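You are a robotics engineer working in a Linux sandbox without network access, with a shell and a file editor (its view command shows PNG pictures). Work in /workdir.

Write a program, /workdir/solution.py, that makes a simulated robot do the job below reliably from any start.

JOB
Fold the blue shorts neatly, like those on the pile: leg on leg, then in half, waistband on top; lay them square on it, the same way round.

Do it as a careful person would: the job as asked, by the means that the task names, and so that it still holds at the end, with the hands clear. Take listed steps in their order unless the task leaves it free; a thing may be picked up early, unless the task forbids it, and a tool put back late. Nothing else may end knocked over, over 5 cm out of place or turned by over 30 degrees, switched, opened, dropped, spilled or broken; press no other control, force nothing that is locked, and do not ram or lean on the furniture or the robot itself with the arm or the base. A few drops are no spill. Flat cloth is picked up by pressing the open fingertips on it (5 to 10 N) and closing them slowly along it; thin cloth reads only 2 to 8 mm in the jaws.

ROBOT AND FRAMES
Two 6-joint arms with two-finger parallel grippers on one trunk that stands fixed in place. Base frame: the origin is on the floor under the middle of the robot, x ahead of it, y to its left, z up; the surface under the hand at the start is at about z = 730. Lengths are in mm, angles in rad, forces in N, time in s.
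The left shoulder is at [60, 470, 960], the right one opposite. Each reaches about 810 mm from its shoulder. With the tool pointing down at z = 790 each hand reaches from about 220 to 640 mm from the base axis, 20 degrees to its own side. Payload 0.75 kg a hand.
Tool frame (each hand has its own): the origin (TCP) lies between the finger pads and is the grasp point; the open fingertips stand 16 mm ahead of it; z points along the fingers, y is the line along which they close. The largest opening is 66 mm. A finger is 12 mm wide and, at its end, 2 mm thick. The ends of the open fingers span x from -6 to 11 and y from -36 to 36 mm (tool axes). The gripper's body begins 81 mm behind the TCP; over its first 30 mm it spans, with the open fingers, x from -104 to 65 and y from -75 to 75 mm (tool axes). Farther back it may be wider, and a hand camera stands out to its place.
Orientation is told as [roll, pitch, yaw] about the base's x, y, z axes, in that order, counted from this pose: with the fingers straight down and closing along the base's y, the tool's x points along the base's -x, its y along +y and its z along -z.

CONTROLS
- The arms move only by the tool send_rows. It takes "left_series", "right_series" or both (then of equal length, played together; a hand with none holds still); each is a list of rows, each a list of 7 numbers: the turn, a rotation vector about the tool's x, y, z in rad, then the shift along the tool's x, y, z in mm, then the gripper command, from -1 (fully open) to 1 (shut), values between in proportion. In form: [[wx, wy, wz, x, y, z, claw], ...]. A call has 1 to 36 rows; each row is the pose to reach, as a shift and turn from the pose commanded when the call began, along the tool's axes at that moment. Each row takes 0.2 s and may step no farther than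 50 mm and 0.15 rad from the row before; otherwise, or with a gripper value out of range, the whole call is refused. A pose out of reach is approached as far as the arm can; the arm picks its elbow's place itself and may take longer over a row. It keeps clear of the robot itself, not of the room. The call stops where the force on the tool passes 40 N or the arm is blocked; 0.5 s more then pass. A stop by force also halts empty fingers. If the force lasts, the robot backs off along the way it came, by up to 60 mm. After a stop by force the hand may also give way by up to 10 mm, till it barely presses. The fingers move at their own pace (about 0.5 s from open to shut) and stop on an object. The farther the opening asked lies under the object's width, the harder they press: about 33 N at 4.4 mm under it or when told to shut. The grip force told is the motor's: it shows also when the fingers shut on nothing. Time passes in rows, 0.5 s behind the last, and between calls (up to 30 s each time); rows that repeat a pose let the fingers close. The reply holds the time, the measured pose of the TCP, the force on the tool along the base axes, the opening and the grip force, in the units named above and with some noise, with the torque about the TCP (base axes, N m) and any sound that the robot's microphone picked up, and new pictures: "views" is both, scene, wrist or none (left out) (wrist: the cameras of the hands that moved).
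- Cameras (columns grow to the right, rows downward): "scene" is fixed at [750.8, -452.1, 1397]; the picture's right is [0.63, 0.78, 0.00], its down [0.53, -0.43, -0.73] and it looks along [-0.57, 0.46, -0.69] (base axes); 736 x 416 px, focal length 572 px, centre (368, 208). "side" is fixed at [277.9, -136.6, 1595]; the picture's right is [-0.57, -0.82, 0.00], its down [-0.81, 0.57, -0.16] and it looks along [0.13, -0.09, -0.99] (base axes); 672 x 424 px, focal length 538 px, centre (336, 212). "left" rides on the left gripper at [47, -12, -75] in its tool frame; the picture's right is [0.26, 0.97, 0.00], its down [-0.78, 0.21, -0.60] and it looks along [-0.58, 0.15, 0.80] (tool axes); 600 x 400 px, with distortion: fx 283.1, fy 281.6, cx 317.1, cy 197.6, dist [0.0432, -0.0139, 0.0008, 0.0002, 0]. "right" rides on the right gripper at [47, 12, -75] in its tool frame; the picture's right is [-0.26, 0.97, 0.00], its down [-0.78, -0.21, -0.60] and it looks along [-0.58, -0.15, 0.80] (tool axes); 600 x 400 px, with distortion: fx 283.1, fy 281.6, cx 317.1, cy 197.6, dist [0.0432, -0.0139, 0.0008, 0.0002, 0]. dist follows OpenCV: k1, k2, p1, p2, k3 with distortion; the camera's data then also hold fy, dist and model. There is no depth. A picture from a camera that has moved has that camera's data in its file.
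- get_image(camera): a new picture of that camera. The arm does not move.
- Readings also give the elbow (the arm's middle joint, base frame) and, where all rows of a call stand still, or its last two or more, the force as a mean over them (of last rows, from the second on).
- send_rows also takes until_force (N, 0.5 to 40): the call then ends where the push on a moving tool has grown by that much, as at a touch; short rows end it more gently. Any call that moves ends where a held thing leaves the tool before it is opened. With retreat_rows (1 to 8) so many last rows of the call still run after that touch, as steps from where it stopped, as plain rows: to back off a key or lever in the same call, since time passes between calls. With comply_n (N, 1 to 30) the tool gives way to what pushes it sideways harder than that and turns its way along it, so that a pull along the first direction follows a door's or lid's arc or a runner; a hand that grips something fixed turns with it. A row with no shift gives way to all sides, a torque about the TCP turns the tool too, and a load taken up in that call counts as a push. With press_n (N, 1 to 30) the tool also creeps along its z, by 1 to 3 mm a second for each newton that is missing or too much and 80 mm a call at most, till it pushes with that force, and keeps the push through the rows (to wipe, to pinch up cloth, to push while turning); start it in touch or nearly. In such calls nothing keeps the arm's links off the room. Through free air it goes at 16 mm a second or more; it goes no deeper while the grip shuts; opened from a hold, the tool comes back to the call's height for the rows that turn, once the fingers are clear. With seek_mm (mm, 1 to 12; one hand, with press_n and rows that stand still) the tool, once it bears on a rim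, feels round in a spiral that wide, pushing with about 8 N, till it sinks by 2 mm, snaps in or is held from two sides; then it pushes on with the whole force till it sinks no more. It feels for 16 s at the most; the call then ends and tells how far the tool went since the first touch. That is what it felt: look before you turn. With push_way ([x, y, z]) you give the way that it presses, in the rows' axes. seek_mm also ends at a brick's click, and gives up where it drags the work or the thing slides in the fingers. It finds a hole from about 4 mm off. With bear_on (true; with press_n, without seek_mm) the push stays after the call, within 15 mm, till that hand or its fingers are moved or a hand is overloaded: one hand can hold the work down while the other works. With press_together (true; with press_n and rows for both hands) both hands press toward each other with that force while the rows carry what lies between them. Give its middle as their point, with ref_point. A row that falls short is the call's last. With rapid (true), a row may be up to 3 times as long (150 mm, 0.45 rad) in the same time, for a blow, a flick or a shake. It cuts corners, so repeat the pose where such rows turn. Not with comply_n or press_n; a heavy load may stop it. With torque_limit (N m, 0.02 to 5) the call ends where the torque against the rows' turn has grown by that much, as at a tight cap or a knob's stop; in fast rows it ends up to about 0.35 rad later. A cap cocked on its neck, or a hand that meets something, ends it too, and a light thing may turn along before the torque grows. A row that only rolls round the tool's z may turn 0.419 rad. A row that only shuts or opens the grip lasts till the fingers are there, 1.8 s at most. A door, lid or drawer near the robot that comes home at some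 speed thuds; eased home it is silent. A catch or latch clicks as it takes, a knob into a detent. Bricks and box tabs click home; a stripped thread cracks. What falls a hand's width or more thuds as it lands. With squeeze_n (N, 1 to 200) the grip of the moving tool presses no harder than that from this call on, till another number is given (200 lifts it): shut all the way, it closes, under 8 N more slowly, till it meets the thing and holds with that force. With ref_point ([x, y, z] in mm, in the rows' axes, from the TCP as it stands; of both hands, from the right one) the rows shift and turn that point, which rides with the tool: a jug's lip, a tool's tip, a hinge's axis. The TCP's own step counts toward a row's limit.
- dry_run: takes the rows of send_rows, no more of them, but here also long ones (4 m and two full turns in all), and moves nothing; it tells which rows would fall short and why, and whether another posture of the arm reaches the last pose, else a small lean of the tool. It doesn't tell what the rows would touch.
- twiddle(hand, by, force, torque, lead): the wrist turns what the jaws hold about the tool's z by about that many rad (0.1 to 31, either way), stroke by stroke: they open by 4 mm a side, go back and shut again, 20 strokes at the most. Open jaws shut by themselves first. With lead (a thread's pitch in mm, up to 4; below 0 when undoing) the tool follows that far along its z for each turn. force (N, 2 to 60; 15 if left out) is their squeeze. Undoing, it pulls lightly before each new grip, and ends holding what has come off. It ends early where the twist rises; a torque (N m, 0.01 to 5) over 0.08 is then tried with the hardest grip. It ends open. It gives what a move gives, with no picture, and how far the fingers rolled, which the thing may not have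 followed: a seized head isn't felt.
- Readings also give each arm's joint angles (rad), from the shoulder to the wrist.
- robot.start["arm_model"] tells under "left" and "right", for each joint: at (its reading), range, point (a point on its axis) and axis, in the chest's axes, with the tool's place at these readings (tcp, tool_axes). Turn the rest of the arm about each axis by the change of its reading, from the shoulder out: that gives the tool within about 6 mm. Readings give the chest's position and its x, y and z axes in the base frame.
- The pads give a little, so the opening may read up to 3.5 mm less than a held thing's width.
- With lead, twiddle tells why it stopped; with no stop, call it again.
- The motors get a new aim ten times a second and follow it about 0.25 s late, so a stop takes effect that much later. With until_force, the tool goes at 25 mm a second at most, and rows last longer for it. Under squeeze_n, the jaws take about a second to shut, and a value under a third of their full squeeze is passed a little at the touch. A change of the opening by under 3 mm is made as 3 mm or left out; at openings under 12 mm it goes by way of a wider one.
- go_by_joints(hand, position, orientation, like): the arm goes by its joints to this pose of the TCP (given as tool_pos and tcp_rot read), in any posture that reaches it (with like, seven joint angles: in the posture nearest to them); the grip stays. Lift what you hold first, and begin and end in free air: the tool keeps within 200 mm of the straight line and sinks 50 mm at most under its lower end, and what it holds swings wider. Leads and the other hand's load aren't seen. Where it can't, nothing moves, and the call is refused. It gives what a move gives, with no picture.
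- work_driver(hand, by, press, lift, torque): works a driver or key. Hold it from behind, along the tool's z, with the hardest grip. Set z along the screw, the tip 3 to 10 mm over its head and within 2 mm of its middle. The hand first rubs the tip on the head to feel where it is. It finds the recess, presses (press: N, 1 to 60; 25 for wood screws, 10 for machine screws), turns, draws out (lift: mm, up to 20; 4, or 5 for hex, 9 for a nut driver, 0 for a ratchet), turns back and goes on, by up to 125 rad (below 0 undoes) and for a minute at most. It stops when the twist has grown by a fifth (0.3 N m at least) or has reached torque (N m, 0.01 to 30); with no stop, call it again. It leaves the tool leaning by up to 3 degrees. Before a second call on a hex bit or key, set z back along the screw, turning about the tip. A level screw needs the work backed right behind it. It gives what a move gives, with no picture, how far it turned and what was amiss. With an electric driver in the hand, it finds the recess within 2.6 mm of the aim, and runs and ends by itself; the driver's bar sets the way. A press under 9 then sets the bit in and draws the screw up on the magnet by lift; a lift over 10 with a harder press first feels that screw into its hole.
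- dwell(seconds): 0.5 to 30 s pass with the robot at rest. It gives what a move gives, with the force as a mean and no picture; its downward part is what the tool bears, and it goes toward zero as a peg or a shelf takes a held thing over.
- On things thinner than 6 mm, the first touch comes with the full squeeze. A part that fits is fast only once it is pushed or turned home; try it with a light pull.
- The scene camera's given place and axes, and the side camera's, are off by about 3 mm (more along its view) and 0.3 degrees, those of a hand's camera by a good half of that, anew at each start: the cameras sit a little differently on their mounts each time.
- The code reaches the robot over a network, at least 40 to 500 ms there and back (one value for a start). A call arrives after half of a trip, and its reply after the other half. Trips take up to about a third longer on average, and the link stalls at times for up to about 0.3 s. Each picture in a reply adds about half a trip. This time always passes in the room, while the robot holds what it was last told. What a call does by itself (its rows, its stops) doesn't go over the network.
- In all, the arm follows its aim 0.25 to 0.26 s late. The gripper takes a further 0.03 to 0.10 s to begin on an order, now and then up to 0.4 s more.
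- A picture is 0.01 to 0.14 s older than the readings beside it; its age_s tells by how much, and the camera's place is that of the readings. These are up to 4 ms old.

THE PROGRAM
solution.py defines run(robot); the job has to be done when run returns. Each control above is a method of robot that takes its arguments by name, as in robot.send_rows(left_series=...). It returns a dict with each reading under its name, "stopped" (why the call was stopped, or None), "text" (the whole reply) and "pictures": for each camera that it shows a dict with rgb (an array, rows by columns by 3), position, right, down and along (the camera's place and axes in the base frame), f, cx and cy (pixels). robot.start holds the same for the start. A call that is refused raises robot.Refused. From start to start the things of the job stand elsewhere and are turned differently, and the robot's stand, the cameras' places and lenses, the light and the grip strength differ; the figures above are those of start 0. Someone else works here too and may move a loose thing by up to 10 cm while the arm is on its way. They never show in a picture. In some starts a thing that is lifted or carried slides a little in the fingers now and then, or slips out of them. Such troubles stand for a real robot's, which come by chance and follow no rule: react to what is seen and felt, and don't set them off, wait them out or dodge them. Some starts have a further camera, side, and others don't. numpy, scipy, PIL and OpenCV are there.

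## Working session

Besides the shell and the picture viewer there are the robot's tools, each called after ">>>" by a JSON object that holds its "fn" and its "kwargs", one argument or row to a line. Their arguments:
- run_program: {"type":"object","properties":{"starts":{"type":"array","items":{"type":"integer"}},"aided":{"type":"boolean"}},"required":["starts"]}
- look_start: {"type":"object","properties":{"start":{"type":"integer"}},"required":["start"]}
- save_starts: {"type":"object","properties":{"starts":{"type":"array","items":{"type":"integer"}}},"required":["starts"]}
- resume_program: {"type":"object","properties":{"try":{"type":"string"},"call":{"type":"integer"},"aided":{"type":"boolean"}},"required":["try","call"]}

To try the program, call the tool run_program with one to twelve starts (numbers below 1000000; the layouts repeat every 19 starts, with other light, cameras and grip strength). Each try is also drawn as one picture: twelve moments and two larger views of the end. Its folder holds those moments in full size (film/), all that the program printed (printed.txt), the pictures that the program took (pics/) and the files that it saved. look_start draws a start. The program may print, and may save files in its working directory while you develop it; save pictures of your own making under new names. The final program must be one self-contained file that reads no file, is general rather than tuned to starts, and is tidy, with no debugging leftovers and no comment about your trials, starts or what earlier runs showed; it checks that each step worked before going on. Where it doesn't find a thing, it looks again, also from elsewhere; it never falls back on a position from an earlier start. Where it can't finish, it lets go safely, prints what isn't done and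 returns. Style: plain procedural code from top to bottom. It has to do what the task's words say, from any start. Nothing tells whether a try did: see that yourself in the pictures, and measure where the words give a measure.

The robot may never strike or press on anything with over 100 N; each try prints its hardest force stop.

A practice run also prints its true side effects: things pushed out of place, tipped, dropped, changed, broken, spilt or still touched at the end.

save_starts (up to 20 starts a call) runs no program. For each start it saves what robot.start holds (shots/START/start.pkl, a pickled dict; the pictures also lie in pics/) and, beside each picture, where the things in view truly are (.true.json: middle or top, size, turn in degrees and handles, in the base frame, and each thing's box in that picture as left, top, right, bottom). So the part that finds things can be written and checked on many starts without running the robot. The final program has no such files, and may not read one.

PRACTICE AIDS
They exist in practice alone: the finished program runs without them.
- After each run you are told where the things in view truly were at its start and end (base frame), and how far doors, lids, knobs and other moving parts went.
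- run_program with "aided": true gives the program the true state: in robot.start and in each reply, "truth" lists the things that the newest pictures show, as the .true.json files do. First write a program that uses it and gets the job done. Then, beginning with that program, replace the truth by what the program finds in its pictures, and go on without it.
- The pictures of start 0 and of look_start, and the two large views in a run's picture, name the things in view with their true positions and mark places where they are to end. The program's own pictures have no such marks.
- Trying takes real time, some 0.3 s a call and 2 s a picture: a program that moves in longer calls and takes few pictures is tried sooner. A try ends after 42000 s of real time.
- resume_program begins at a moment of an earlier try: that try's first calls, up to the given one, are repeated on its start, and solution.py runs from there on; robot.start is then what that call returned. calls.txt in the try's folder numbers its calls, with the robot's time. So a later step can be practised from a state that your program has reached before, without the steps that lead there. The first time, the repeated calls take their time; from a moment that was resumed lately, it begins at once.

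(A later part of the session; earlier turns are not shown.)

```bash
cd /workdir && sed -n 318,400p fin/a.py; echo ------; cat fin/log.py; echo -----; cat fin/mock.py; echo ----; cat dev/tops.sh; cat dev/build.py
```

```text
        errors, shorts = unpack(x)
        found = [on_plane(view, lines, TABLE + 3, errors[view["camera"]]) for view, lines in zip(views, chosen)]
        return [(outside(SPREAD, local(shorts, places)), span) for places, span in found]

    def residuals(x, chosen, weight):
        return np.concatenate([weight * gap / (span + 0.5) for gap, span in misfits(x, chosen)] + [x[:-3]])

    x = np.zeros(cuts[-1] + 3)
    every = [view["lines"]["blue"][::1 + len(view["lines"]["blue"]) // 100] for view in views]
    for gate, weight in ((70, 0.1), (12, 0.3)):
        chosen = [lines[(np.abs(gap) < gate) & (span < 3.5)] for lines, (gap, span) in zip(every, misfits(x, every))]
        x = least_squares(residuals, x, loss="soft_l1", max_nfev=25, args=(chosen, weight)).x
    return *unpack(x), np.median(np.abs(np.concatenate([gap for gap, _ in misfits(x, every)])))


# ---------------------------------------------------------------- reach

def pointing(yaw, tilt=0.0, toward=0.0):
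    """The tool whose fingers close across the direction yaw, tilted from straight down towards a direction."""
    return turn(tilt * at_height(unit(toward - np.pi / 2), 0)) @ turn([0, 0, yaw]) @ FINGERS_DOWN


def bearing(hand, place):
    return np.arctan2(place[1] - SHOULDER[hand][1], place[0] - SHOULDER[hand][0])


def spare_reach(hand, tip, tool):
    """By how much the wrist stays inside the space that shoulder and elbow can bring it to."""
    wrist = tip - 216 * tool[:, 2] - SHOULDER[hand]
    out, up = np.hypot(wrist[0], wrist[1]), wrist[2]
    if np.arctan2(up, out) > 0.152:
        return 604 - np.hypot(out, up)
    return 300 - np.hypot(max(out - 302.4, 0), up - 46.3)


def first_in_reach(hand, tip, tools, margin):
    return tools[np.argmax([min(spare_reach(hand, tip, tool), margin) for tool in tools])]


def leaning(hand, tip, yaw, level=False):
    """The most upright tool that reaches the point and clears the robot; with level, both fingertips stay at one height."""
    toward, tilts = bearing(hand, tip), np.arange(0, 0.86 if level else 1.45, 0.01)
    by_the_trunk = tip[0] < 255 and tip[2] < 880 and spare_reach(hand, tip, FINGERS_DOWN) > 40
    if by_the_trunk and not (level and abs(np.sin(yaw)) > 0.8):
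        toward, tilts = np.pi, [min((255 - tip[0]) / 105, 0.6)]
    towards = [toward]
    if level:
        square = yaw if np.cos(toward - yaw) > 0 else yaw + np.pi
        towards = square + np.array([0, 0.15, 0.3, 0.5]) * np.arcsin(np.sin(toward - square))
    for way in towards:
        tool = first_in_reach(hand, tip, [pointing(yaw, tilt, way) for tilt in tilts], 26 if level else 16)
        if spare_reach(hand, tip, tool) >= 22:
            break
    return tool


def within_reach(hand, tip, tool):
    """The tool, leant away from the shoulder as far as the reach needs."""
    axis = at_height(unit(bearing(hand, tip) - np.pi / 2), 0)
    return first_in_reach(hand, tip, [turn(tilt * axis) @ tool for tilt in np.arange(0, 0.6, 0.01)], 16)


# ---------------------------------------------------------------- moving

def take_bearings(hand):
    """Starts the hand's plan afresh from where it stands."""
    (tip, tool), (true_tip, true_tool) = reading(hand, state["reply"]), where(hand)
    state["aim"][hand] = (tip, tool)
    state["plan"][hand] = (true_tip, true_tool, state["plan"][hand][2])
    state["trim"][hand] = (tip - true_tip, tool @ true_tool.T)


def play(robot, paths, views=None, **options):
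    """Runs rows of (fingertip place, tool, opening) for each hand."""
    count = max(len(path) for path in paths.values())
    paths = {hand: path + path[-1:] * (count - len(path)) for hand, path in paths.items()}
    for first in range(0, count, 36):
        series = {"views": views} if views and first + 36 >= count else {}
        for hand, path in paths.items():
            (first_tip, first_tool), (shift, rotation) = state["aim"][hand], state["trim"][hand]
            rows = series[hand + "_series"] = []
            for row in path[first:first + 36]:
                tip, tool = row[0] + shift, rotation @ row[1]
------


# ======== dev wrapper ========
import time, pickle, sys, functools
DBG = {"n": 0, "t0": time.time(), "last": None}
np.set_printoptions(suppress=True, precision=1, linewidth=200)
def P(*a):
    with open("log.txt", "a") as f: print(*a, file=f)
def deg(p): return None if p is None else np.round(np.asarray(p) * [1, 1, 57.3], 1)
def truth():
    r = DBG.get("truth") or []
    t = [t for t in r if t["name"] == "blue shorts"]
    return np.array(t[0]["own_corners"])[:, :2] if t else np.full((4, 2), np.nan)
class Spy:
    def __init__(s, robot): s.r, s.start, s.Refused = robot, robot.start, robot.Refused
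    def __getattr__(s, name):
        def call(**k):
            r = getattr(s.r, name)(**k); DBG["n"] += 1
            if r.get("truth"): DBG["truth"] = r["truth"]
            if r.get("pictures"):
                d = {a: b for a, b in r.items() if a != "pictures"}; d["pictures"] = {c: {a: b for a, b in p.items() if a != "rgb"} for c, p in r["pictures"].items()}
                with open("replies.pkl", "ab") as f: pickle.dump((DBG["n"], DBG.get("stage"), d), f)
            if name == "send_rows":
                old, state["reply"] = state["reply"], r; note([h for h in HANDS if h + "_series" in k])
            return r
        return call
def note(hands):
    r = state["reply"]; names = []; f = sys._getframe(3)
    while f and f.f_code.co_name != "run": names.append(f.f_code.co_name); f = f.f_back
    s = f"[{DBG['n']}] {'<'.join(n for n in names if n not in ('move', 'carry', 'wrapped', 'go_to'))[:30]} t={r['t']:.1f} real={time.time()-DBG['t0']:.0f}" + (f" STOP={r['stopped']}" if r["stopped"] else "")
    for h in hands:
        p, R = where(h); c = state["plan"][h]
        s += f" | {h[0]} {p.round().astype(int)} d={(p-c[0]).round().astype(int)} tilt={np.degrees(np.arccos(min(-R[2,2],1))):.0f} roll={np.degrees(R[2,1]):.1f} Fz={r[h+'_force'][2]} w={r[h+'_grip_width']}/{r[h+'_gripper_force']:.0f}"
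    for t in (r.get("truth") or []):
        if t.get("name") == "blue shorts": k = f"{np.array(t['own_corners']).astype(int).tolist()} neck {np.array(t['neck']).astype(int)} top {t['top_z']}"
        elif "folded" in t.get("name", ""): k = f"{t['centre']} {t['yaw'] + 90}"
        else: continue
        if k != DBG.get(t["name"]): s += "\n      T " + t["name"][:11] + " " + k
        DBG[t["name"]] = k
    ex = " | ".join(l for l in r["text"].split("\n") if not l.startswith(("left_", "right_", "chest", "t:")) and "joints allow" not in l and not (l.startswith("stops so far") and not r["stopped"]))
    if ex: s += "\n      TEXT " + ex[:400]
    P(s)
def keep(name, **k):
    P("KEEP", name, "after call", DBG["n"]); DBG["stage"] = name
    pickle.dump(({a: b for a, b in state.items() if a != "reply"}, k, DBG["n"], state["reply"]["t"], {a: b for a, b in state["reply"].items() if a != "pictures"}), open(name + ".pkl", "wb"))
def spy_on(name, after):
    f = globals()[name]
    def wrapped(*a, **k):
        r = f(*a, **k); after(r, *a); return r
    globals()[name] = wrapped
def seen(tag, pose): P("SEEN", tag, deg(pose), "corners", local(pose, truth()).round().tolist())
spy_on("calibrate", lambda r, *a: P("calibrate", deg(r[1]), round(r[2], 2)))
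spy_on("survey", lambda r, *a: (P("survey", deg(r[0]), "pile", world(r[1], MIDDLE), deg(r[1])), keep("surveyed", shorts=r[0], pile=r[1])))
spy_on("mismatch", lambda r, *a: P("mismatch", a[1], round(r, 3), sys._getframe(2).f_code.co_name))
spy_on("locate", lambda r, *a: P("PILE", a[2], world(r, MIDDLE), deg(r)[2]) if a[3] is FOLDED else seen("locate " + a[2], r))
spy_on("offset_seen", lambda r, *a: P("offset", a[1], r))
spy_on("far_half", lambda r, *a: seen("far half", r))
spy_on("turn_spread", lambda r, *a: keep("turned", shorts=r))
spy_on("fold_leg_on_leg", lambda r, *a: (seen("HALVED", r), keep("halved", halved=r)))
spy_on("turn_back", lambda r, *a: (seen("BACK", r), keep("back", halved=r)))
spy_on("push_pile", lambda r, *a: P("PUSHED from", deg(a[1]), "goal", deg(a[2]), "got", deg(r)))
spy_on("push_along", lambda r, *a: P("STROKE side", a[2], "from", world(a[1][0], MIDDLE), deg(a[1][0])[2], "to", world(a[1][-1], MIDDLE), deg(a[1][-1])[2]))
spy_on("fetch_pile", lambda r, *a: keep("fetched", pile=r, halved=a[2], home=a[1]))
spy_on("lift_fold_line", lambda r, *a: (P("TIPS", r[1], [state["reply"][h + "_grip_width"] for h in HANDS]), keep("held", halved=r[0], spots=r[1])))
spy_on("lay_on_pile", lambda r, *a: keep("laid", pile=r))
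spy_on("overhangs", lambda r, *a: (P("OVER", [(n, round(v)) for n, v in r]), seen("PACKET", a[1]), P("NECK", local(a[1], [t["neck"][:2] for t in DBG.get("truth", []) if t["name"] == "blue shorts"] or [(0, 0)]).round()), keep("measured", pile=a[1])))
spy_on("steered", lambda r, *a: P("STEER from", world(a[0], MIDDLE), deg(a[0])[2], "home", world(a[1], MIDDLE), deg(a[1])[2], "plan", world(r[6], MIDDLE), deg(r[6])[2], world(r[-1], MIDDLE), deg(r[-1])[2]))
_print = print
def print(*a, **k):
    if not k: P("PRINT", *a)
    _print(*a, **k)
KEY = {KEYS}
plain_run = run
def run(robot):
    k = KEY.get(tuple(round(v) for v in robot.start["left_tool_pos"]), -1)
    v = VARIANTS.get(k, {}); P("VARIANT", k, v); globals().update(v)
    plain_run(Spy(robot))
-----
# kinematic stand-in: checks row limits, reach and exceptions only
import sys, pickle, numpy as np, importlib.util, os, json
os.chdir('/tmp')
from scipy.spatial.transform import Rotation as R
VERBOSE=os.environ.get('V')
np.seterr(all='ignore')
class Bot:
    class Refused(Exception): pass
    def __init__(s,k):
        s.start=pickle.load(open(f'/workdir/shots/{k}/start.pkl','rb')); s.r=dict(s.start); s.t=0; s.seen=set(); s.n=0
        s.p={h:(np.array(s.start[h+'_tool_pos']),R.from_euler('xyz',s.start[h+'_tcp_rot']).as_matrix()@S.FINGERS_DOWN) for h in S.HANDS}
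    def get_image(s,camera): return {}
    def send_rows(s,views=None,**k):
        r=dict(s.r); s.n+=1; r.pop('pictures',None); f=sys._getframe(1); names=[]
        while f and f.f_code.co_name!='run': names.append(f.f_code.co_name); f=f.f_back
        tag='<'.join(n for n in names if n not in('call','play','move','carry','wrapped','go_to'))
        for h in S.HANDS:
            rows=k.get(h+'_series')
            if not rows: continue
            assert len(rows)<=36; p,Q=s.p[h]; prev=np.zeros(7); worst=(99,None)
            for w in np.array(rows):
                assert np.linalg.norm(w[3:6]-prev[3:6])<=50,(h,w,prev,tag); assert (R.from_rotvec(w[:3])*R.from_rotvec(prev[:3]).inv()).magnitude()<=.15,(h,w,prev,tag); prev=w
                p2,Q2=p+Q@w[3:6],Q@R.from_rotvec(w[:3]).as_matrix(); tip=p2+16*Q2[:,2]; m=S.spare_reach(h,tip,Q2)
                yaw=(np.arctan2(-Q2[1,0],-Q2[0,0])-S.bearing(h,tip)+np.pi)%(2*np.pi)-np.pi
                if abs(yaw)>2.85: m=-99
                if m<worst[0]: worst=(m,tip.round(),round(yaw,2),round(np.degrees(np.arccos(min(-Q2[2,2],1)))))
            if worst[0]<(15 if 'press_n' in k else 6): print('  reach',h,round(worst[0]),*worst[1:],tag)
            s.p[h]=(p2,Q2); r[h+'_tool_pos']=p2.tolist(); r[h+'_tcp_rot']=R.from_matrix(Q2@S.FINGERS_DOWN).as_euler('xyz').tolist(); r[h+'_grip_width']=max(6,33*(1-w[6])); r[h+'_force']=[0,0,9]; n=len(rows)
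        tips=[s.p[h][0] for h in S.HANDS]
        if np.linalg.norm(tips[0]-tips[1])<180: print('  close',tips[0].round(),tips[1].round(),tag)
        s.t+=0.2*n+0.9; r['t']=s.t; s.r=r; return r
PILES={0:(492,-614,4),1:(361,-463,-3),2:(383,-641,0),3:(404,-567,-1),4:(373,-480,2),5:(383,-555,-1),6:(362,-573,0),7:(412,-569,-10),8:(382,-509,4),9:(406,-462,3),12:(453,-583,-1),13:(397,-630,-9),14:(451,-621,-8),15:(398,-656,-1),16:(431,-660,3),18:(396,-591,-10)}
PILES.update({10:(400,-520,0),11:(400,-560,0),17:(420,-600,0)})
def fake(S,k):
    T=[t for t in json.load(open(f'/workdir/shots/{k}/pics/000_side.true.json'))['things'] if t['name']=='blue shorts'][0]; c=np.array(T['own_corners'])[:,:2]
    x,y,a=PILES[k]; cur={'blue':np.r_[(c[0]+c[1])/2,np.arctan2(*(c[0]-c[1])[::-1])-np.pi/2],'red':S.placed((139,-158.5),(x,y),np.radians(a))}; home=cur['red']
    def survey(robot): S.state['cast']={c:(0,0) for c in S.state['cameras']}; [S.shoot(robot,*q) for q in (S.ROUND,S.HIGH_ROUND)]; return cur['blue'],cur['red']
    def shoot(robot,*posts):
        for p in posts: S.go_to(robot,p,hold=2)
    S.shoot=shoot; S.survey=survey; S.look=lambda robot,*p:S.shoot(robot,*p) or []
    slide=S.slide
    def slide2(robot,o,poses,*a): slide(robot,o,poses,*a); cur['blue']=poses[-1]+1e-3
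    S.slide=slide2; push=S.push_along
    def push2(robot,poses,side):
        push(robot,poses,side); cur['red']=poses[-1]+np.random.randn(3)*[3,2,0.02]
        VERBOSE and print('push',side,[round(p[2]*57.3) for p in poses],poses[-1][:2].round(),(S.world(poses[-1],S.MIDDLE)-S.world(home,S.MIDDLE)).round(),round(home[2]*57.3))
    S.push_along=push2
    def locate(robot,post,colour,outline,*a): S.shoot(robot,post); return cur['red' if outline is S.FOLDED else 'blue']
    S.locate=locate; S.mismatch=lambda *a:0; S.offset_seen=lambda *a:np.zeros(2); S.overhangs=lambda *a:[(n,0) for n in 'abc']
    def far_half(v,g): cur['blue']=g; return g
    S.last_views=lambda:[]; S.far_half=far_half
for k in map(int,sys.argv[1:]):
    open('log.txt','w'); sp=importlib.util.spec_from_file_location('s','/workdir/solution.py'); S=importlib.util.module_from_spec(sp); sp.loader.exec_module(S)
    fake(S,k); b=Bot(k); S.run(b); print(k,'ok',round(b.t),b.n)
----
#!/bin/bash
# top views of the laid packets of a run: dev/tops.sh 026 starts...
r=$1; shift; fs=""
for k in "$@"; do
f=$(python - <<PY
import sys,glob; sys.path.insert(0,'/workdir/dev'); import replay as R
run='${r}_start$k'
c=[p for n,stage,p,x in R.replies(run) if stage=='laid' and 'side' in x['pictures']]
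print(f'runs/{run}/pics/{c[-1]}_side.png' if c else '')
PY
); fs="$fs $f"; done
python dev/top.py pics/t.png 3 180 620 -450 30 0.9 775 $fs
import sys, pickle
K={tuple(round(v) for v in pickle.load(open(f'/workdir/shots/{i}/start.pkl','rb'))['left_tool_pos']):i for i in range(19)}
s=''.join(open(f).read() for f in sys.argv[1:]).replace('{KEYS}',repr(K))
open('/workdir/solution.py','w').write(s); compile(s,'s','exec')
```

```bash
cd /workdir && ls runs | tail -20; ls runs/027_start10; ls runs/027_start10/pics | head -100; cat runs/027_start10/log.txt | tail -60
```

```text
024_start4
024_start8
025_start1
025_start12
025_start13
025_start16
025_start7
025_start9
026_start0
026_start12
026_start2
026_start5
026_start7
026_start9
027_start10
027_start11
027_start17
027_start18
027_start2
027_start5
back.pkl
calls.txt
fetched.pkl
film
film.png
halved.pkl
held.pkl
laid.pkl
log.txt
measured.pkl
pics
printed.txt
replies.pkl
solution.py
surveyed.pkl
turned.pkl
000_left.json
000_left.png
000_right.json
000_right.png
000_scene.json
000_scene.png
000_side.json
000_side.png
001_left.json
001_left.png
001_right.json
001_right.png
002_left.json
002_left.png
002_right.json
002_right.png
004_left.json
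004_left.png
004_right.json
004_right.png
005_left.json
005_left.png
005_right.json
005_right.png
006_scene.json
006_scene.png
007_side.json
007_side.png
008_left.json
008_left.png
008_right.json
008_right.png
015_left.json
015_left.png
015_right.json
015_right.png
016_scene.json
016_scene.png
017_side.json
017_side.png
018_left.json
018_left.png
018_right.json
018_right.png
025_left.json
025_left.png
025_right.json
025_right.png
026_scene.json
026_scene.png
027_side.json
027_side.png
028_left.json
028_left.png
028_right.json
028_right.png
034_left.json
034_left.png
034_right.json
034_right.png
034_scene.json
034_scene.png
035_left.json
035_left.png
035_right.json
035_right.png
035_scene.json
035_scene.png
040_left.json
040_left.png
040_right.json
040_right.png
041_scene.json
041_scene.png
042_side.json
042_side.png
043_left.json
043_left.png
043_right.json
043_right.png
050_left.json
050_left.png
050_right.json
050_right.png
051_scene.json
051_scene.png
052_side.json
052_side.png
053_right.json
053_right.png
054_scene.json
054_scene.png
055_side.json
055_side.png
061_right.json
061_right.png
063_scene.json
063_scene.png
064_side.json
064_side.png
[65] lift_fold_line<lay_on_pile t=138.0 real=1886 | l [457 241 767] d=[ -8   4 -18] tilt=2 roll=1.3 Fz=-4.8 w=7.7/23 | r [479  51 761] d=[ -3   0 -24] tilt=21 roll=16.4 Fz=-3.3 w=6.7/14
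      T blue shorts [[262, -40, 741], [261, -36, 732], [705, 101, 734], [713, 103, 749]] neck [698 293 742] top 795.0
[66] lift_fold_line<lay_on_pile t=139.6 real=1945 | l [459 240 849] d=[ -6   3 -21] tilt=3 roll=1.6 Fz=-5.2 w=7.7/23 | r [480  54 842] d=[ -2   4 -28] tilt=23 roll=17.5 Fz=-4.5 w=6.7/14
      T blue shorts [[313, -30, 739], [309, -27, 732], [667, 104, 734], [676, 107, 747]] neck [658 296 738] top 877.0
TIPS {'left': array([227.7, -41.3]), 'right': array([ 242.1, -228.4])} [7.7, 6.7]
KEEP held after call 66
mismatch red 0.0 lay_on_pile
[67] lay_on_pile t=141.5 real=1998 | l [ 464  236 1024] d=[ -1  -1 -18] tilt=2 roll=1.5 Fz=-5.9 w=7.7/23 | r [ 485   63 1013] d=[  2  13 -30] tilt=37 roll=27.1 Fz=-3.1 w=6.7/14
      T blue shorts [[420, 7, 820], [484, 25, 800], [505, 103, 792], [561, 102, 804]] neck [526 283 823] top 1051.0
[68] lead<lay_on_pile t=144.9 real=2085 | l [ 523  -99 1004] d=[ -7  -6 -10] tilt=53 roll=-35.9 Fz=-4.8 w=6.7/21 | r [ 544 -275 1026] d=[-4 14 12] tilt=3 roll=2.5 Fz=-7.7 w=6.7/14
      T blue shorts [[503, -368, 852], [540, -363, 835], [543, -251, 797], [593, -242, 802]] neck [545 -64 801] top 1052.0
[69] lead<lay_on_pile t=146.3 real=2122 | l [515 -96 942] d=[ 0 -2  5] tilt=46 roll=-33.8 Fz=0.9 w=6.7/20 | r [ 534 -288  923] d=[ -1   2 -14] tilt=2 roll=-0.5 Fz=0.3 w=6.7/14
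      T blue shorts [[492, -354, 744], [530, -328, 731], [547, -217, 731], [586, -209, 735]] neck [533 -35 744] top 964.0
[70] lead<lay_on_pile t=148.9 real=2207 | l [ 330 -103  795] d=[ 7  4 -2] tilt=14 roll=-13.2 Fz=0.2 w=6.7/19 | r [ 345 -305  804] d=[ 2 -2  7] tilt=2 roll=-1.3 Fz=-4.1 w=6.1/12
      T blue shorts [[490, -356, 753], [511, -339, 747], [544, -235, 738], [570, -235, 743]] neck [543 -47 748] top 828.0
[71] lead<lay_on_pile t=150.2 real=2261 | l [ 284 -108  780] d=[6 3 2] tilt=10 roll=-9.3 Fz=2.1 w=6.7/19 | r [ 300 -307  783] d=[ 3 -1  5] tilt=1 roll=-0.3 Fz=-1.5 w=6.1/12
      T blue shorts [[459, -359, 756], [483, -341, 767], [519, -241, 745], [537, -245, 759]] neck [517 -54 765] top 807.0
      T folded red  [363.0, -231.0, 754.0] 4.0
      T folded grey [362.0, -238.0, 738.0] 3.0
[72] lead<lay_on_pile t=151.2 real=2307 | l [ 282 -109  778] d=[4 1 0] tilt=9 roll=-8.6 Fz=1.4 w=6.7/20 | r [ 299 -304  783] d=[2 1 5] tilt=1 roll=0.3 Fz=0.6 w=6.1/12
      T blue shorts [[459, -359, 757], [482, -341, 768], [519, -241, 746], [537, -245, 760]] neck [516 -54 767] top 807.0
[73] release<lay_on_pile t=153.4 real=2392 | l [267 -57 836] d=[ -8   3 -27] tilt=6 roll=-6.0 Fz=-3.5 w=56.0/0 | r [ 293 -353  860] d=[-7  3 -3] tilt=1 roll=0.6 Fz=-4.8 w=56.3/0
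      T blue shorts [[459, -359, 757], [483, -339, 765], [518, -242, 747], [534, -245, 763]] neck [517 -54 763] top 795.0
KEEP laid after call 73
[74] shoot<look<check_square t=156.6 real=2411 | l [ 382   47 1026] d=[ -6  -4 -19] tilt=9 roll=4.6 Fz=-4.4 w=65.0/0 | r [ 277 -272 1085] d=[-8  4  5] tilt=13 roll=-8.0 Fz=-5.7 w=65.3/0
[75] shoot<look<check_square t=158.3 real=2417 | r [ 391 -273 1086] d=[-7  4  6] tilt=2 roll=1.5 Fz=-4.6 w=65.3/0
OVER [('near', -2), ('near', -8), ('far', -2), ('far', -4), ('left', 6), ('left', 12), ('right', -19), ('right', -16)]
SEEN PACKET [238.9 -77.5   3.8] corners [[201.0, -295.0], [226.0, -277.0], [268.0, -183.0], [283.0, -187.0]]
NECK [[279.   5.]]
KEEP measured after call 77
[78] return_pile t=160.8 real=2426 | l [ 336  327 1038] d=[-4 -3 -2] tilt=3 roll=0.2 Fz=2.4 w=65.0/0
[79] shoot<look<locate<locate_top<r t=162.4 real=2431 | r [ 286 -260 1079] d=[-4  6 -1] tilt=1 roll=0.3 Fz=2.9 w=65.3/0
mismatch blue 0.0 locate
PILE blue [ 392.1 -210.4] 5.4
STEER from [ 388.1 -226.4] 3.8 home [ 386.2 -483. ] 8.0 plan [ 384.3 -380.2] 0.3 [ 387.  -482.7] 7.3
[82] push_along<push_pile<return_pi t=167.1 real=2447 | r [375 -38 745] d=[ 1 -4  2] tilt=15 roll=0.5 Fz=3.2 w=65.3/0
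[83] settle<push_along<push_pile<re t=168.7 real=2452 | r [372 -31 747] d=[-1  3  4] tilt=15 roll=0.1 Fz=2.3 w=65.3/0
[84] push_along<push_pile<return_pi t=172.3 real=2542 | r [ 372 -217  735] d=[-9  5 -6] tilt=28 roll=-0.1 Fz=-0.1 w=65.3/0
      T blue shorts [[425, -519, 757], [452, -502, 765], [499, -410, 748], [514, -415, 763]] neck [ 520 -224  764] top 795.0
      T folded red  [346.0, -381.0, 754.0] -3.0
      T folded grey [342.0, -390.0, 738.0] -3.0
[85] push_along<push_pile<return_pi t=173.9 real=2567 | r [ 374 -177  882] d=[ -8   0 -19] tilt=29 roll=1.2 Fz=-2.4 w=65.3/0
      T blue shorts [[425, -520, 757], [452, -502, 765], [499, -410, 747], [514, -415, 763]] neck [ 520 -224  763] top 795.0
STROKE side 1 from [ 388.1 -226.4] 3.8 to [ 384.3 -380.2] 0.3
[86] shoot<look<locate<locate_top<p t=177.3 real=2580 | r [ 285 -408 1081] d=[-5 12  1] tilt=2 roll=1.8 Fz=2.1 w=65.3/0
mismatch blue 0.0 locate
PILE blue [ 377.5 -369.7] -1.5
STEER from [ 371.6 -385.2] -3.1 home [ 386.2 -483. ] 8.0 plan [ 370.2 -442.8] 4.4 [ 372.8 -481.1] 8.1
[89] push_along<push_pile<return_pi t=181.9 real=2592 | r [ 376 -189  748] d=[-4  3  5] tilt=27 roll=-0.5 Fz=2.8 w=65.3/0
[90] settle<push_along<push_pile<re t=183.4 real=2596 | r [ 380 -192  745] d=[0 1 2] tilt=28 roll=-0.1 Fz=1.8 w=65.3/0
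[91] push_along<push_pile<return_pi t=186.7 real=2660 | r [ 342 -325  732] d=[-6  0 -9] tilt=29 roll=0.2 Fz=-4.7 w=65.3/0
      T blue shorts [[445, -618, 757], [468, -597, 765], [502, -499, 747], [518, -502, 763]] neck [ 497 -312  764] top 795.0
      T folded red  [347.0, -492.0, 754.0] 5.0
      T folded grey [346.0, -497.0, 738.0] 5.0
[92] push_along<push_pile<return_pi t=188.2 real=2676 | r [ 337 -285  885] d=[ -6  -5 -16] tilt=29 roll=1.5 Fz=-4.4 w=65.3/0
STROKE side 1 from [ 371.6 -385.2] -3.1 to [ 372.8 -481.1] 8.1
[93] shoot<look<locate<locate_top<p t=191.9 real=2689 | r [ 289 -511 1073] d=[-1 10 -7] tilt=2 roll=2.4 Fz=-3.2 w=65.3/0
mismatch blue 0.0 locate
PILE blue [ 374.  -475.6] 6.5
PUSHED from [238.9 -77.5   3.8] goal [ 226.6 -345.3    8. ] got [ 218.4 -345.6    4.9]
```

View /workdir/runs/027_start10/film.png

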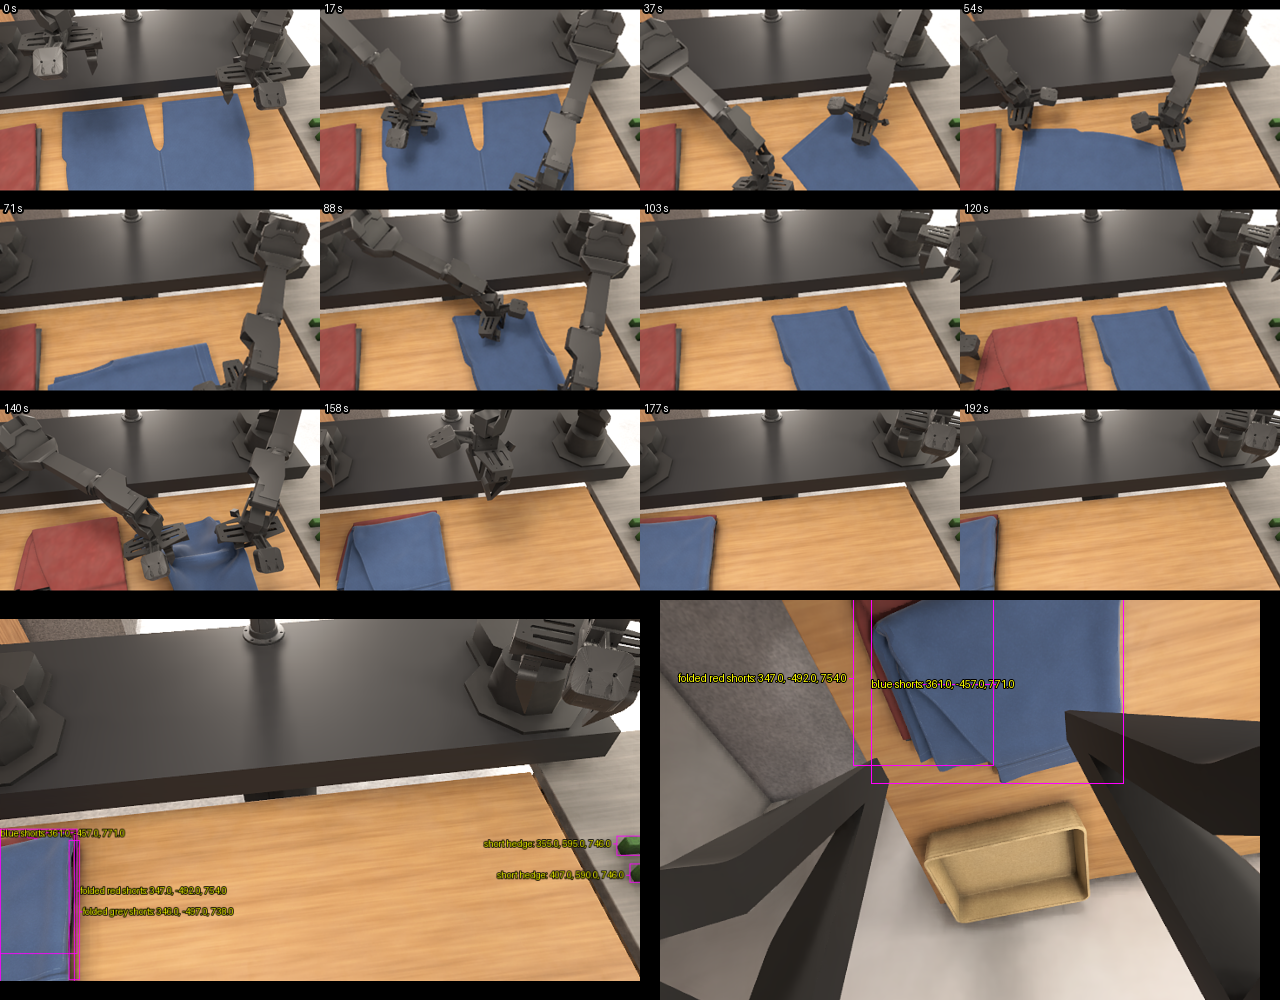

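```bash
cd /workdir && for k in 2 5 10 11 17 18; do echo == $k; grep -A14 "KEEP held" runs/027_start$k/log.txt | cut -c1-210; grep -E "TIPS|OVER|NECK|PACKET" runs/027_start$k/log.txt; done
```

```text
== 2
KEEP held after call 79
mismatch red 0.0 lay_on_pile
[80] lay_on_pile t=159.3 real=2177 | l [ 472  241 1016] d=[  1  -2 -23] tilt=2 roll=0.9 Fz=-4.4 w=6.9/18 | r [ 486   74 1012] d=[  0   8 -28] tilt=41 roll=29.0 Fz=-5.6 w=6.4/21
      T blue shorts [[423, 10, 824], [466, 20, 801], [567, 102, 816], [597, 111, 828]] neck [559 281 826] top 1046.0
[81] lead<lay_on_pile t=162.8 real=2264 | l [ 514  -97 1008] d=[-10  -7  -6] tilt=52 roll=-36.1 Fz=1.0 w=6.7/18 | r [ 528 -265 1029] d=[-9 10 15] tilt=4 roll=3.8 Fz=-6.6 w=6.3/20
      T blue shorts [[458, -339, 869], [514, -367, 851], [582, -246, 815], [608, -222, 820]] neck [526 -69 802] top 1065.0
[82] lead<lay_on_pile t=164.3 real=2298 | l [511 -90 936] d=[ 1  1 -1] tilt=43 roll=-31.9 Fz=-2.8 w=6.7/18 | r [ 524 -277  925] d=[  1  -1 -12] tilt=2 roll=-0.7 Fz=-0.3 w=6.3/20
      T blue shorts [[467, -345, 761], [533, -332, 734], [572, -235, 732], [598, -208, 736]] neck [522 -51 733] top 964.0
[83] lead<lay_on_pile t=166.7 real=2374 | l [ 325 -100  799] d=[8 4 2] tilt=13 roll=-12.7 Fz=1.1 w=6.9/19 | r [ 331 -288  806] d=[1 0 9] tilt=1 roll=-0.6 Fz=-3.0 w=6.3/20
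      T blue shorts [[462, -345, 750], [486, -351, 739], [537, -263, 734], [551, -252, 765]] neck [546 -69 744] top 841.0
[84] lead<lay_on_pile t=167.9 real=2414 | l [ 279 -105  780] d=[6 2 2] tilt=8 roll=-8.0 Fz=3.1 w=7.1/19 | r [ 288 -291  782] d=[2 0 4] tilt=1 roll=-0.0 Fz=-1.6 w=6.3/21
      T blue shorts [[440, -350, 763], [463, -357, 759], [510, -269, 764], [510, -258, 785]] neck [518 -73 773] top 817.0
[85] lead<lay_on_pile t=169.1 real=2449 | l [ 275 -106  779] d=[2 0 1] tilt=8 roll=-7.8 Fz=3.9 w=7.1/20 | r [ 285 -291  780] d=[-1  0  2] tilt=0 roll=0.2 Fz=-1.0 w=6.3/21
      T blue shorts [[438, -350, 763], [461, -357, 760], [507, -268, 764], [507, -257, 785]] neck [514 -72 773] top 815.0
[86] release<lay_on_pile t=171.3 real=2527 | l [259 -55 833] d=[-11   2 -30] tilt=5 roll=-4.9 Fz=-4.2 w=55.9/0 | r [ 281 -341  859] d=[-7  0 -4] tilt=1 roll=0.3 Fz=-4.4 w=56.0/0
TIPS {'left': array([230.9, -56.4]), 'right': array([ 239.6, -232.6])} [6.9, 6.4]
OVER [('near', -8), ('near', 8), ('far', -7), ('far', -13), ('left', 4), ('left', -17), ('right', -8), ('right', -2)]
SEEN PACKET [229.5 -58.9   3.8] corners [[183.0, -303.0], [206.0, -311.0], [259.0, -227.0], [257.0, -209.0]]
NECK [[284. -31.]]
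== 5
KEEP held after call 66
mismatch red 0.0 lay_on_pile
[67] lay_on_pile t=163.8 real=2069 | l [ 457  236 1014] d=[ -3  -4 -26] tilt=3 roll=0.3 Fz=-5.2 w=8.0/32 | r [ 474   58 1010] d=[ -1   3 -30] tilt=37 roll=26.6 Fz=-3.8 w=7.8/19
      T blue shorts [[428, 9, 811], [472, 14, 802], [489, 120, 772], [535, 112, 790]] neck [504 294 814] top 1040.0
[68] lead<lay_on_pile t=167.5 real=2161 | l [ 519  -81 1009] d=[-5 -1 -5] tilt=48 roll=-34.9 Fz=0.1 w=7.8/30 | r [ 538 -268 1020] d=[-6  5  6] tilt=2 roll=1.6 Fz=-5.9 w=7.5/19
      T blue shorts [[493, -348, 845], [527, -344, 832], [542, -203, 778], [579, -201, 791]] neck [534 -25 807] top 1043.0
[69] lead<lay_on_pile t=169.2 real=2201 | l [511 -82 937] d=[1 0 0] tilt=41 roll=-31.7 Fz=-1.7 w=7.8/31 | r [ 532 -275  923] d=[  2   0 -14] tilt=2 roll=-0.5 Fz=0.7 w=7.2/18
      T blue shorts [[518, -333, 742], [549, -316, 732], [540, -182, 731], [588, -179, 733]] neck [537  -1 742] top 960.0
[70] lead<lay_on_pile t=171.9 real=2292 | l [ 322 -100  792] d=[ 4  1 -5] tilt=11 roll=-11.1 Fz=0.6 w=7.5/30 | r [ 343 -295  802] d=[ 5 -2  5] tilt=1 roll=-0.3 Fz=-2.7 w=7.2/18
      T blue shorts [[491, -339, 754], [506, -332, 755], [543, -196, 735], [560, -207, 741]] neck [527 -16 751] top 826.0
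[71] lead<lay_on_pile t=173.5 real=2359 | l [ 275 -106  777] d=[ 2  0 -1] tilt=8 roll=-7.4 Fz=2.4 w=7.5/30 | r [ 297 -298  781] d=[3 0 3] tilt=1 roll=-0.1 Fz=-1.4 w=7.5/19
      T blue shorts [[452, -345, 764], [467, -339, 767], [521, -209, 763], [528, -223, 774]] neck [499 -28 776] top 805.0
[72] lead<lay_on_pile t=174.9 real=2415 | l [ 274 -105  778] d=[1 0 0] tilt=7 roll=-6.9 Fz=0.6 w=7.5/30 | r [ 295 -296  780] d=[1 2 2] tilt=1 roll=0.4 Fz=0.1 w=7.5/19
      T blue shorts [[450, -346, 764], [464, -339, 767], [519, -210, 763], [526, -223, 775]] neck [497 -29 775] top 804.0
[73] release<lay_on_pile t=177.4 real=2506 | l [260 -51 836] d=[ -8   5 -27] tilt=5 roll=-4.5 Fz=-4.2 w=56.2/0 | r [ 289 -346  860] d=[-10   1  -3] tilt=1 roll=0.4 Fz=-3.8 w=56.5/0
TIPS {'left': array([230.1, -46.9]), 'right': array([ 239.7, -231.5])} [8.0, 7.8]
OVER [('near', 0), ('near', 1), ('far', -2), ('far', -1), ('left', 7), ('left', 18), ('right', -17), ('right', -14)]
SEEN PACKET [230.1 -68.5   5.7] corners [[190.0, -298.0], [206.0, -291.0], [271.0, -169.0], [276.0, -183.0]]
NECK [[272.  14.]]
== 10
KEEP held after call 66
mismatch red 0.0 lay_on_pile
[67] lay_on_pile t=141.5 real=1998 | l [ 464  236 1024] d=[ -1  -1 -18] tilt=2 roll=1.5 Fz=-5.9 w=7.7/23 | r [ 485   63 1013] d=[  2  13 -30] tilt=37 roll=27.1 Fz=-3.1 w=6.7/14
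      T blue shorts [[420, 7, 820], [484, 25, 800], [505, 103, 792], [561, 102, 804]] neck [526 283 823] top 1051.0
[68] lead<lay_on_pile t=144.9 real=2085 | l [ 523  -99 1004] d=[ -7  -6 -10] tilt=53 roll=-35.9 Fz=-4.8 w=6.7/21 | r [ 544 -275 1026] d=[-4 14 12] tilt=3 roll=2.5 Fz=-7.7 w=6.7/14
      T blue shorts [[503, -368, 852], [540, -363, 835], [543, -251, 797], [593, -242, 802]] neck [545 -64 801] top 1052.0
[69] lead<lay_on_pile t=146.3 real=2122 | l [515 -96 942] d=[ 0 -2  5] tilt=46 roll=-33.8 Fz=0.9 w=6.7/20 | r [ 534 -288  923] d=[ -1   2 -14] tilt=2 roll=-0.5 Fz=0.3 w=6.7/14
      T blue shorts [[492, -354, 744], [530, -328, 731], [547, -217, 731], [586, -209, 735]] neck [533 -35 744] top 964.0
[70] lead<lay_on_pile t=148.9 real=2207 | l [ 330 -103  795] d=[ 7  4 -2] tilt=14 roll=-13.2 Fz=0.2 w=6.7/19 | r [ 345 -305  804] d=[ 2 -2  7] tilt=2 roll=-1.3 Fz=-4.1 w=6.1/12
      T blue shorts [[490, -356, 753], [511, -339, 747], [544, -235, 738], [570, -235, 743]] neck [543 -47 748] top 828.0
[71] lead<lay_on_pile t=150.2 real=2261 | l [ 284 -108  780] d=[6 3 2] tilt=10 roll=-9.3 Fz=2.1 w=6.7/19 | r [ 300 -307  783] d=[ 3 -1  5] tilt=1 roll=-0.3 Fz=-1.5 w=6.1/12
      T blue shorts [[459, -359, 756], [483, -341, 767], [519, -241, 745], [537, -245, 759]] neck [517 -54 765] top 807.0
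      T folded red  [363.0, -231.0, 754.0] 4.0
      T folded grey [362.0, -238.0, 738.0] 3.0
[72] lead<lay_on_pile t=151.2 real=2307 | l [ 282 -109  778] d=[4 1 0] tilt=9 roll=-8.6 Fz=1.4 w=6.7/20 | r [ 299 -304  783] d=[2 1 5] tilt=1 roll=0.3 Fz=0.6 w=6.1/12
TIPS {'left': array([227.7, -41.3]), 'right': array([ 242.1, -228.4])} [7.7, 6.7]
OVER [('near', -2), ('near', -8), ('far', -2), ('far', -4), ('left', 6), ('left', 12), ('right', -19), ('right', -16)]
SEEN PACKET [238.9 -77.5   3.8] corners [[201.0, -295.0], [226.0, -277.0], [268.0, -183.0], [283.0, -187.0]]
NECK [[279.   5.]]
== 11
KEEP held after call 66
mismatch red 0.0 lay_on_pile
[67] lay_on_pile t=144.6 real=1976 | l [ 459  238 1021] d=[ -1  -4 -22] tilt=3 roll=1.6 Fz=-5.0 w=4.0/31 | r [ 485   56 1013] d=[ 10   4 -31] tilt=36 roll=26.2 Fz=-4.2 w=7.4/26
      T blue shorts [[428, -7, 823], [464, 1, 810], [504, 116, 782], [521, 103, 791]] neck [507 288 816] top 1043.0
[68] lead<lay_on_pile t=148.1 real=2073 | l [ 522  -91 1007] d=[-11  -8  -7] tilt=52 roll=-37.1 Fz=-0.8 w=3.8/31 | r [ 559 -281 1018] d=[3 1 4] tilt=2 roll=0.8 Fz=-1.5 w=7.2/26
      T blue shorts [[521, -369, 851], [564, -359, 835], [566, -220, 783], [597, -225, 791]] neck [559 -45 804] top 1047.0
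[69] lead<lay_on_pile t=149.5 real=2116 | l [518 -86 934] d=[-1 -2 -3] tilt=44 roll=-32.3 Fz=-1.2 w=3.8/31 | r [ 547 -285  920] d=[  5  -2 -17] tilt=2 roll=-0.6 Fz=0.4 w=7.2/26
      T blue shorts [[512, -353, 748], [534, -345, 732], [582, -188, 731], [602, -195, 738]] neck [537 -24 740] top 957.0
[70] lead<lay_on_pile t=152.0 real=2213 | l [337 -97 797] d=[10  4  0] tilt=13 roll=-11.5 Fz=0.6 w=3.8/31 | r [ 350 -297  802] d=[-1  2  5] tilt=1 roll=0.6 Fz=-4.0 w=7.2/26
      T blue shorts [[480, -366, 753], [498, -357, 745], [554, -212, 736], [568, -222, 745]] neck [534 -32 755] top 831.0
[71] lead<lay_on_pile t=153.3 real=2277 | l [ 290 -103  781] d=[8 1 3] tilt=8 roll=-7.7 Fz=2.4 w=3.8/31 | r [ 308 -300  783] d=[3 2 5] tilt=0 roll=0.2 Fz=-2.1 w=7.2/26
      T blue shorts [[446, -372, 763], [468, -366, 763], [532, -228, 763], [538, -237, 775]] neck [511 -44 774] top 812.0
[72] lead<lay_on_pile t=154.3 real=2327 | l [ 283 -104  776] d=[ 1  0 -2] tilt=8 roll=-7.7 Fz=3.3 w=3.8/31 | r [ 307 -301  782] d=[1 1 4] tilt=1 roll=0.3 Fz=-0.5 w=7.2/26
      T blue shorts [[445, -372, 763], [467, -366, 764], [530, -228, 764], [536, -237, 776]] neck [509 -44 774] top 811.0
[73] release<lay_on_pile t=156.6 real=2404 | l [266 -49 836] d=[-12   5 -27] tilt=6 roll=-5.4 Fz=-3.2 w=56.5/0 | r [ 306 -354  863] d=[-4 -2  0] tilt=1 roll=-0.4 Fz=-4.5 w=55.6/0
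TIPS {'left': array([226.3, -41.3]), 'right': array([ 241.8, -231.6])} [4.0, 7.4]
OVER [('near', -10), ('near', 2), ('far', -2), ('far', 1), ('left', 4), ('left', 11), ('right', -5), ('right', 3)]
SEEN PACKET [244.1 -71.7   4.6] corners [[176.0, -316.0], [198.0, -311.0], [271.0, -179.0], [274.0, -187.0]]
NECK [[266.   7.]]
== 17
KEEP held after call 67
mismatch red 0.0 lay_on_pile
[68] lay_on_pile t=171.2 real=2097 | l [ 462  240 1015] d=[ -3  -4 -24] tilt=2 roll=0.2 Fz=-5.7 w=4.6/8 | r [ 477   58 1012] d=[  2   8 -27] tilt=35 roll=25.8 Fz=-2.2 w=8.7/27
      T blue shorts [[461, 0, 828], [487, 22, 796], [494, 102, 777], [523, 87, 782]] neck [516 276 800] top 1036.0
[69] lead<lay_on_pile t=174.9 real=2190 | l [ 527  -81 1009] d=[-4  3 -5] tilt=51 roll=-37.3 Fz=-2.9 w=4.6/8 | r [ 539 -279 1023] d=[-7  8  9] tilt=1 roll=1.0 Fz=-0.7 w=8.7/28
      T blue shorts [[547, -354, 864], [559, -348, 824], [532, -240, 784], [579, -241, 791]] neck [547 -56 791] top 1053.0
[70] lead<lay_on_pile t=176.7 real=2236 | l [520 -85 938] d=[3 1 1] tilt=43 roll=-32.2 Fz=-1.7 w=4.2/7 | r [ 532 -289  924] d=[  0   0 -13] tilt=2 roll=-0.9 Fz=-0.1 w=8.7/27
      T blue shorts [[517, -342, 758], [551, -320, 731], [554, -214, 731], [593, -214, 738]] neck [543 -31 732] top 955.0
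[71] lead<lay_on_pile t=179.4 real=2329 | l [ 326 -100  793] d=[ 1 -1 -4] tilt=11 roll=-9.5 Fz=0.4 w=4.6/8 | r [ 340 -303  805] d=[ 0 -1  8] tilt=1 roll=-0.2 Fz=-1.7 w=8.4/28
      T blue shorts [[483, -357, 747], [512, -334, 737], [542, -225, 734], [569, -234, 739]] neck [546 -41 752] top 834.0
[72] lead<lay_on_pile t=181.0 real=2398 | l [ 281 -104  778] d=[ 2 -2  0] tilt=8 roll=-7.3 Fz=2.3 w=4.6/8 | r [ 297 -305  783] d=[2 0 5] tilt=0 roll=-0.1 Fz=-3.0 w=8.4/26
      T blue shorts [[451, -363, 764], [485, -341, 763], [521, -224, 763], [537, -235, 774]] neck [506 -41 776] top 812.0
[73] lead<lay_on_pile t=182.3 real=2452 | l [ 280 -103  777] d=[ 1 -1 -1] tilt=7 roll=-7.0 Fz=0.6 w=4.6/8 | r [ 295 -305  781] d=[1 0 3] tilt=1 roll=0.1 Fz=-1.6 w=8.4/27
      T blue shorts [[449, -363, 764], [484, -341, 764], [520, -225, 763], [536, -235, 774]] neck [505 -41 775] top 811.0
[74] release<lay_on_pile t=184.8 real=2540 | l [267 -48 839] d=[ -9   4 -24] tilt=5 roll=-4.5 Fz=-2.6 w=56.2/0 | r [ 293 -354  863] d=[-5  1  0] tilt=0 roll=0.2 Fz=-4.5 w=56.2/0
TIPS {'left': array([230.9, -40.1]), 'right': array([ 239.4, -234.5])} [4.6, 8.7]
OVER [('near', -7), ('near', -1), ('far', -1), ('far', 4), ('left', 9), ('left', 21), ('right', -10), ('right', -4)]
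SEEN PACKET [237.3 -70.9   4. ] corners [[188.0, -306.0], [224.0, -286.0], [268.0, -173.0], [280.0, -183.0]]
NECK [[271.  13.]]
== 18
KEEP held after call 66
mismatch red 0.0 lay_on_pile
[67] lay_on_pile t=178.3 real=2143 | l [ 464  234 1021] d=[  0  -2 -21] tilt=2 roll=1.1 Fz=-4.3 w=5.9/3 | r [ 484   59 1014] d=[  3   9 -28] tilt=38 roll=26.7 Fz=-5.6 w=6.6/19
      T blue shorts [[420, -19, 843], [459, 6, 804], [545, 108, 790], [570, 99, 802]] neck [537 281 812] top 1048.0
[68] lead<lay_on_pile t=182.3 real=2247 | l [ 541  -99 1004] d=[-11  -7 -10] tilt=57 roll=-37.7 Fz=-1.8 w=6.3/4 | r [ 563 -279 1025] d=[-6  8 11] tilt=6 roll=4.2 Fz=-5.9 w=6.6/19
      T blue shorts [[516, -370, 872], [533, -344, 827], [608, -239, 792], [645, -232, 803]] neck [584 -62 790] top 1058.0
[69] lead<lay_on_pile t=184.2 real=2289 | l [538 -93 937] d=[0 0 0] tilt=50 roll=-35.3 Fz=-2.2 w=6.3/4 | r [ 559 -288  941] d=[3 0 4] tilt=1 roll=0.5 Fz=2.0 w=6.6/19
      T blue shorts [[531, -363, 783], [565, -344, 743], [602, -232, 733], [628, -222, 734]] neck [566 -47 732] top 975.0
[70] lead<lay_on_pile t=187.0 real=2375 | l [355 -99 798] d=[10  6  1] tilt=17 roll=-15.1 Fz=1.4 w=5.9/2 | r [ 363 -302  792] d=[-1 -1 -5] tilt=1 roll=-1.0 Fz=-3.6 w=6.6/19
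      T blue shorts [[498, -365, 754], [529, -347, 732], [576, -250, 734], [596, -246, 744]] neck [581 -57 743] top 826.0
[71] lead<lay_on_pile t=188.8 real=2438 | l [ 303 -107  777] d=[ 3  2 -1] tilt=11 roll=-10.5 Fz=2.4 w=5.9/3 | r [ 321 -304  778] d=[3 0 0] tilt=1 roll=-0.5 Fz=-2.4 w=6.6/19
      T blue shorts [[467, -368, 763], [506, -353, 760], [553, -250, 764], [560, -247, 781]] neck [545 -56 775] top 812.0
[72] lead<lay_on_pile t=190.3 real=2495 | l [ 300 -109  777] d=[ 0  0 -1] tilt=11 roll=-10.5 Fz=1.9 w=5.9/3 | r [ 318 -303  778] d=[0 1 0] tilt=1 roll=0.4 Fz=-2.2 w=6.6/19
      T blue shorts [[464, -368, 763], [503, -353, 762], [551, -250, 764], [558, -247, 781]] neck [542 -56 775] top 812.0
[73] release<lay_on_pile t=193.0 real=2577 | l [288 -57 837] d=[ -9   2 -26] tilt=8 roll=-7.9 Fz=-3.6 w=55.8/0 | r [ 314 -353  859] d=[-7  1 -4] tilt=1 roll=0.5 Fz=-5.1 w=56.1/0
TIPS {'left': array([227.9, -53.9]), 'right': array([ 240.9, -241. ])} [5.9, 6.9]
OVER [('near', -3), ('near', 10), ('far', 8), ('far', -3), ('left', 7), ('left', 0), ('right', -6), ('right', -1)]
SEEN PACKET [260.4 -63.4   3.8] corners [[173.0, -315.0], [212.0, -299.0], [267.0, -204.0], [274.0, -200.0]]
NECK [[283. -11.]]
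```

```bash
cd /workdir && ls -lt dev | head -30; ls fin; grep -l "pickle.load" dev/*.py | head -20; grep -E "DRAPE|FLAP_END|CLEAR" runs/02[3-6]_start*/solution.py | grep -E "^runs/0(23|24|25|26)_start[0-9]+/solution.py:(DRAPE|FLAP_END|CLEAR) " | awk -F: '{split($1,a,"_"); k=a[1] $2; if(!(k in s)){s[k]=1; print $1": "$2}}'
```

```text
total 748
-rwxr-xr-x 1 agent agent    449 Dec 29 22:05 tops.sh
-rw-r--r-- 1 agent agent  17484 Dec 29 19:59 g2.py
-rw-r--r-- 1 agent agent   4402 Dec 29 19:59 mock.py
-rw-r--r-- 1 agent agent   2794 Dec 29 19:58 e16.py
-rw-r--r-- 1 agent agent   1893 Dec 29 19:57 t_drag.py
-rw-r--r-- 1 agent agent   2761 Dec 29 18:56 e15.py
-rw-r--r-- 1 agent agent  16820 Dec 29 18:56 g1.py
-rw-r--r-- 1 agent agent  12317 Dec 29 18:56 core.py
-rw-r--r-- 1 agent agent  12817 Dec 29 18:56 motion2.py
-rw-r--r-- 1 agent agent   1472 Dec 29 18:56 see2.py
-rw-r--r-- 1 agent agent   1050 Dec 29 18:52 t_hover.py
-rw-r--r-- 1 agent agent   1505 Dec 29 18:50 t_corner.py
-rw-r--r-- 1 agent agent   1264 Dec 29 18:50 replay.py
-rw-r--r-- 1 agent agent  10880 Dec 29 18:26 motion.py
-rw-r--r-- 1 agent agent   1357 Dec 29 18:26 e14.py
-rw-r--r-- 1 agent agent  12697 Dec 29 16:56 f7.py
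-rw-r--r-- 1 agent agent   2027 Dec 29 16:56 e13.py
-rw-r--r-- 1 agent agent   3382 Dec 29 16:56 dbg.py
-rw-r--r-- 1 agent agent    672 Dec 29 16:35 top.py
-rw-r--r-- 1 agent agent   1338 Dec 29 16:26 e12.py
-rw-r--r-- 1 agent agent   9198 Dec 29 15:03 f6.py
-rw-r--r-- 1 agent agent   1271 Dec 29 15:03 e11.py
-rw-r--r-- 1 agent agent   1313 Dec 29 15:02 fem9.py
-rw-r--r-- 1 agent agent   1401 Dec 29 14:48 fem8.py
-rw-r--r-- 1 agent agent   1315 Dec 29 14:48 fem7.py
-rw-r--r-- 1 agent agent   2344 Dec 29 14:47 fem6.py
-rw-r--r-- 1 agent agent    729 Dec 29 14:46 lay.py
-rw-r--r-- 1 agent agent   1149 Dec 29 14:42 fem5.py
-rw-r--r-- 1 agent agent   1963 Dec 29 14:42 fem4.py
a.py
a_025.py
b.py
b_025.py
log.py
mock.py
v0.py
v1.py
dev/build.py
dev/col.py
dev/mock.py
dev/replay.py
dev/t1.py
dev/t2.py
dev/t3.py
dev/t4.py
dev/t5.py
dev/t6.py
runs/025_start1/solution.py: FLAP_END = {LEFT
runs/025_start1/solution.py: DRAPE = ((223, 240), (193, 170), (100, 90), (45, 35), (0, 16))   # how far the hands are from their last place, and over the pile
runs/026_start0/solution.py: FLAP_END = {LEFT
runs/026_start0/solution.py: DRAPE = ((223, 252), (193, 170), (100, 90), (45, 35), (0, 16))   # how far the hands are from their last place, and over the pile
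runs/026_start0/solution.py: CLEAR = 28
```

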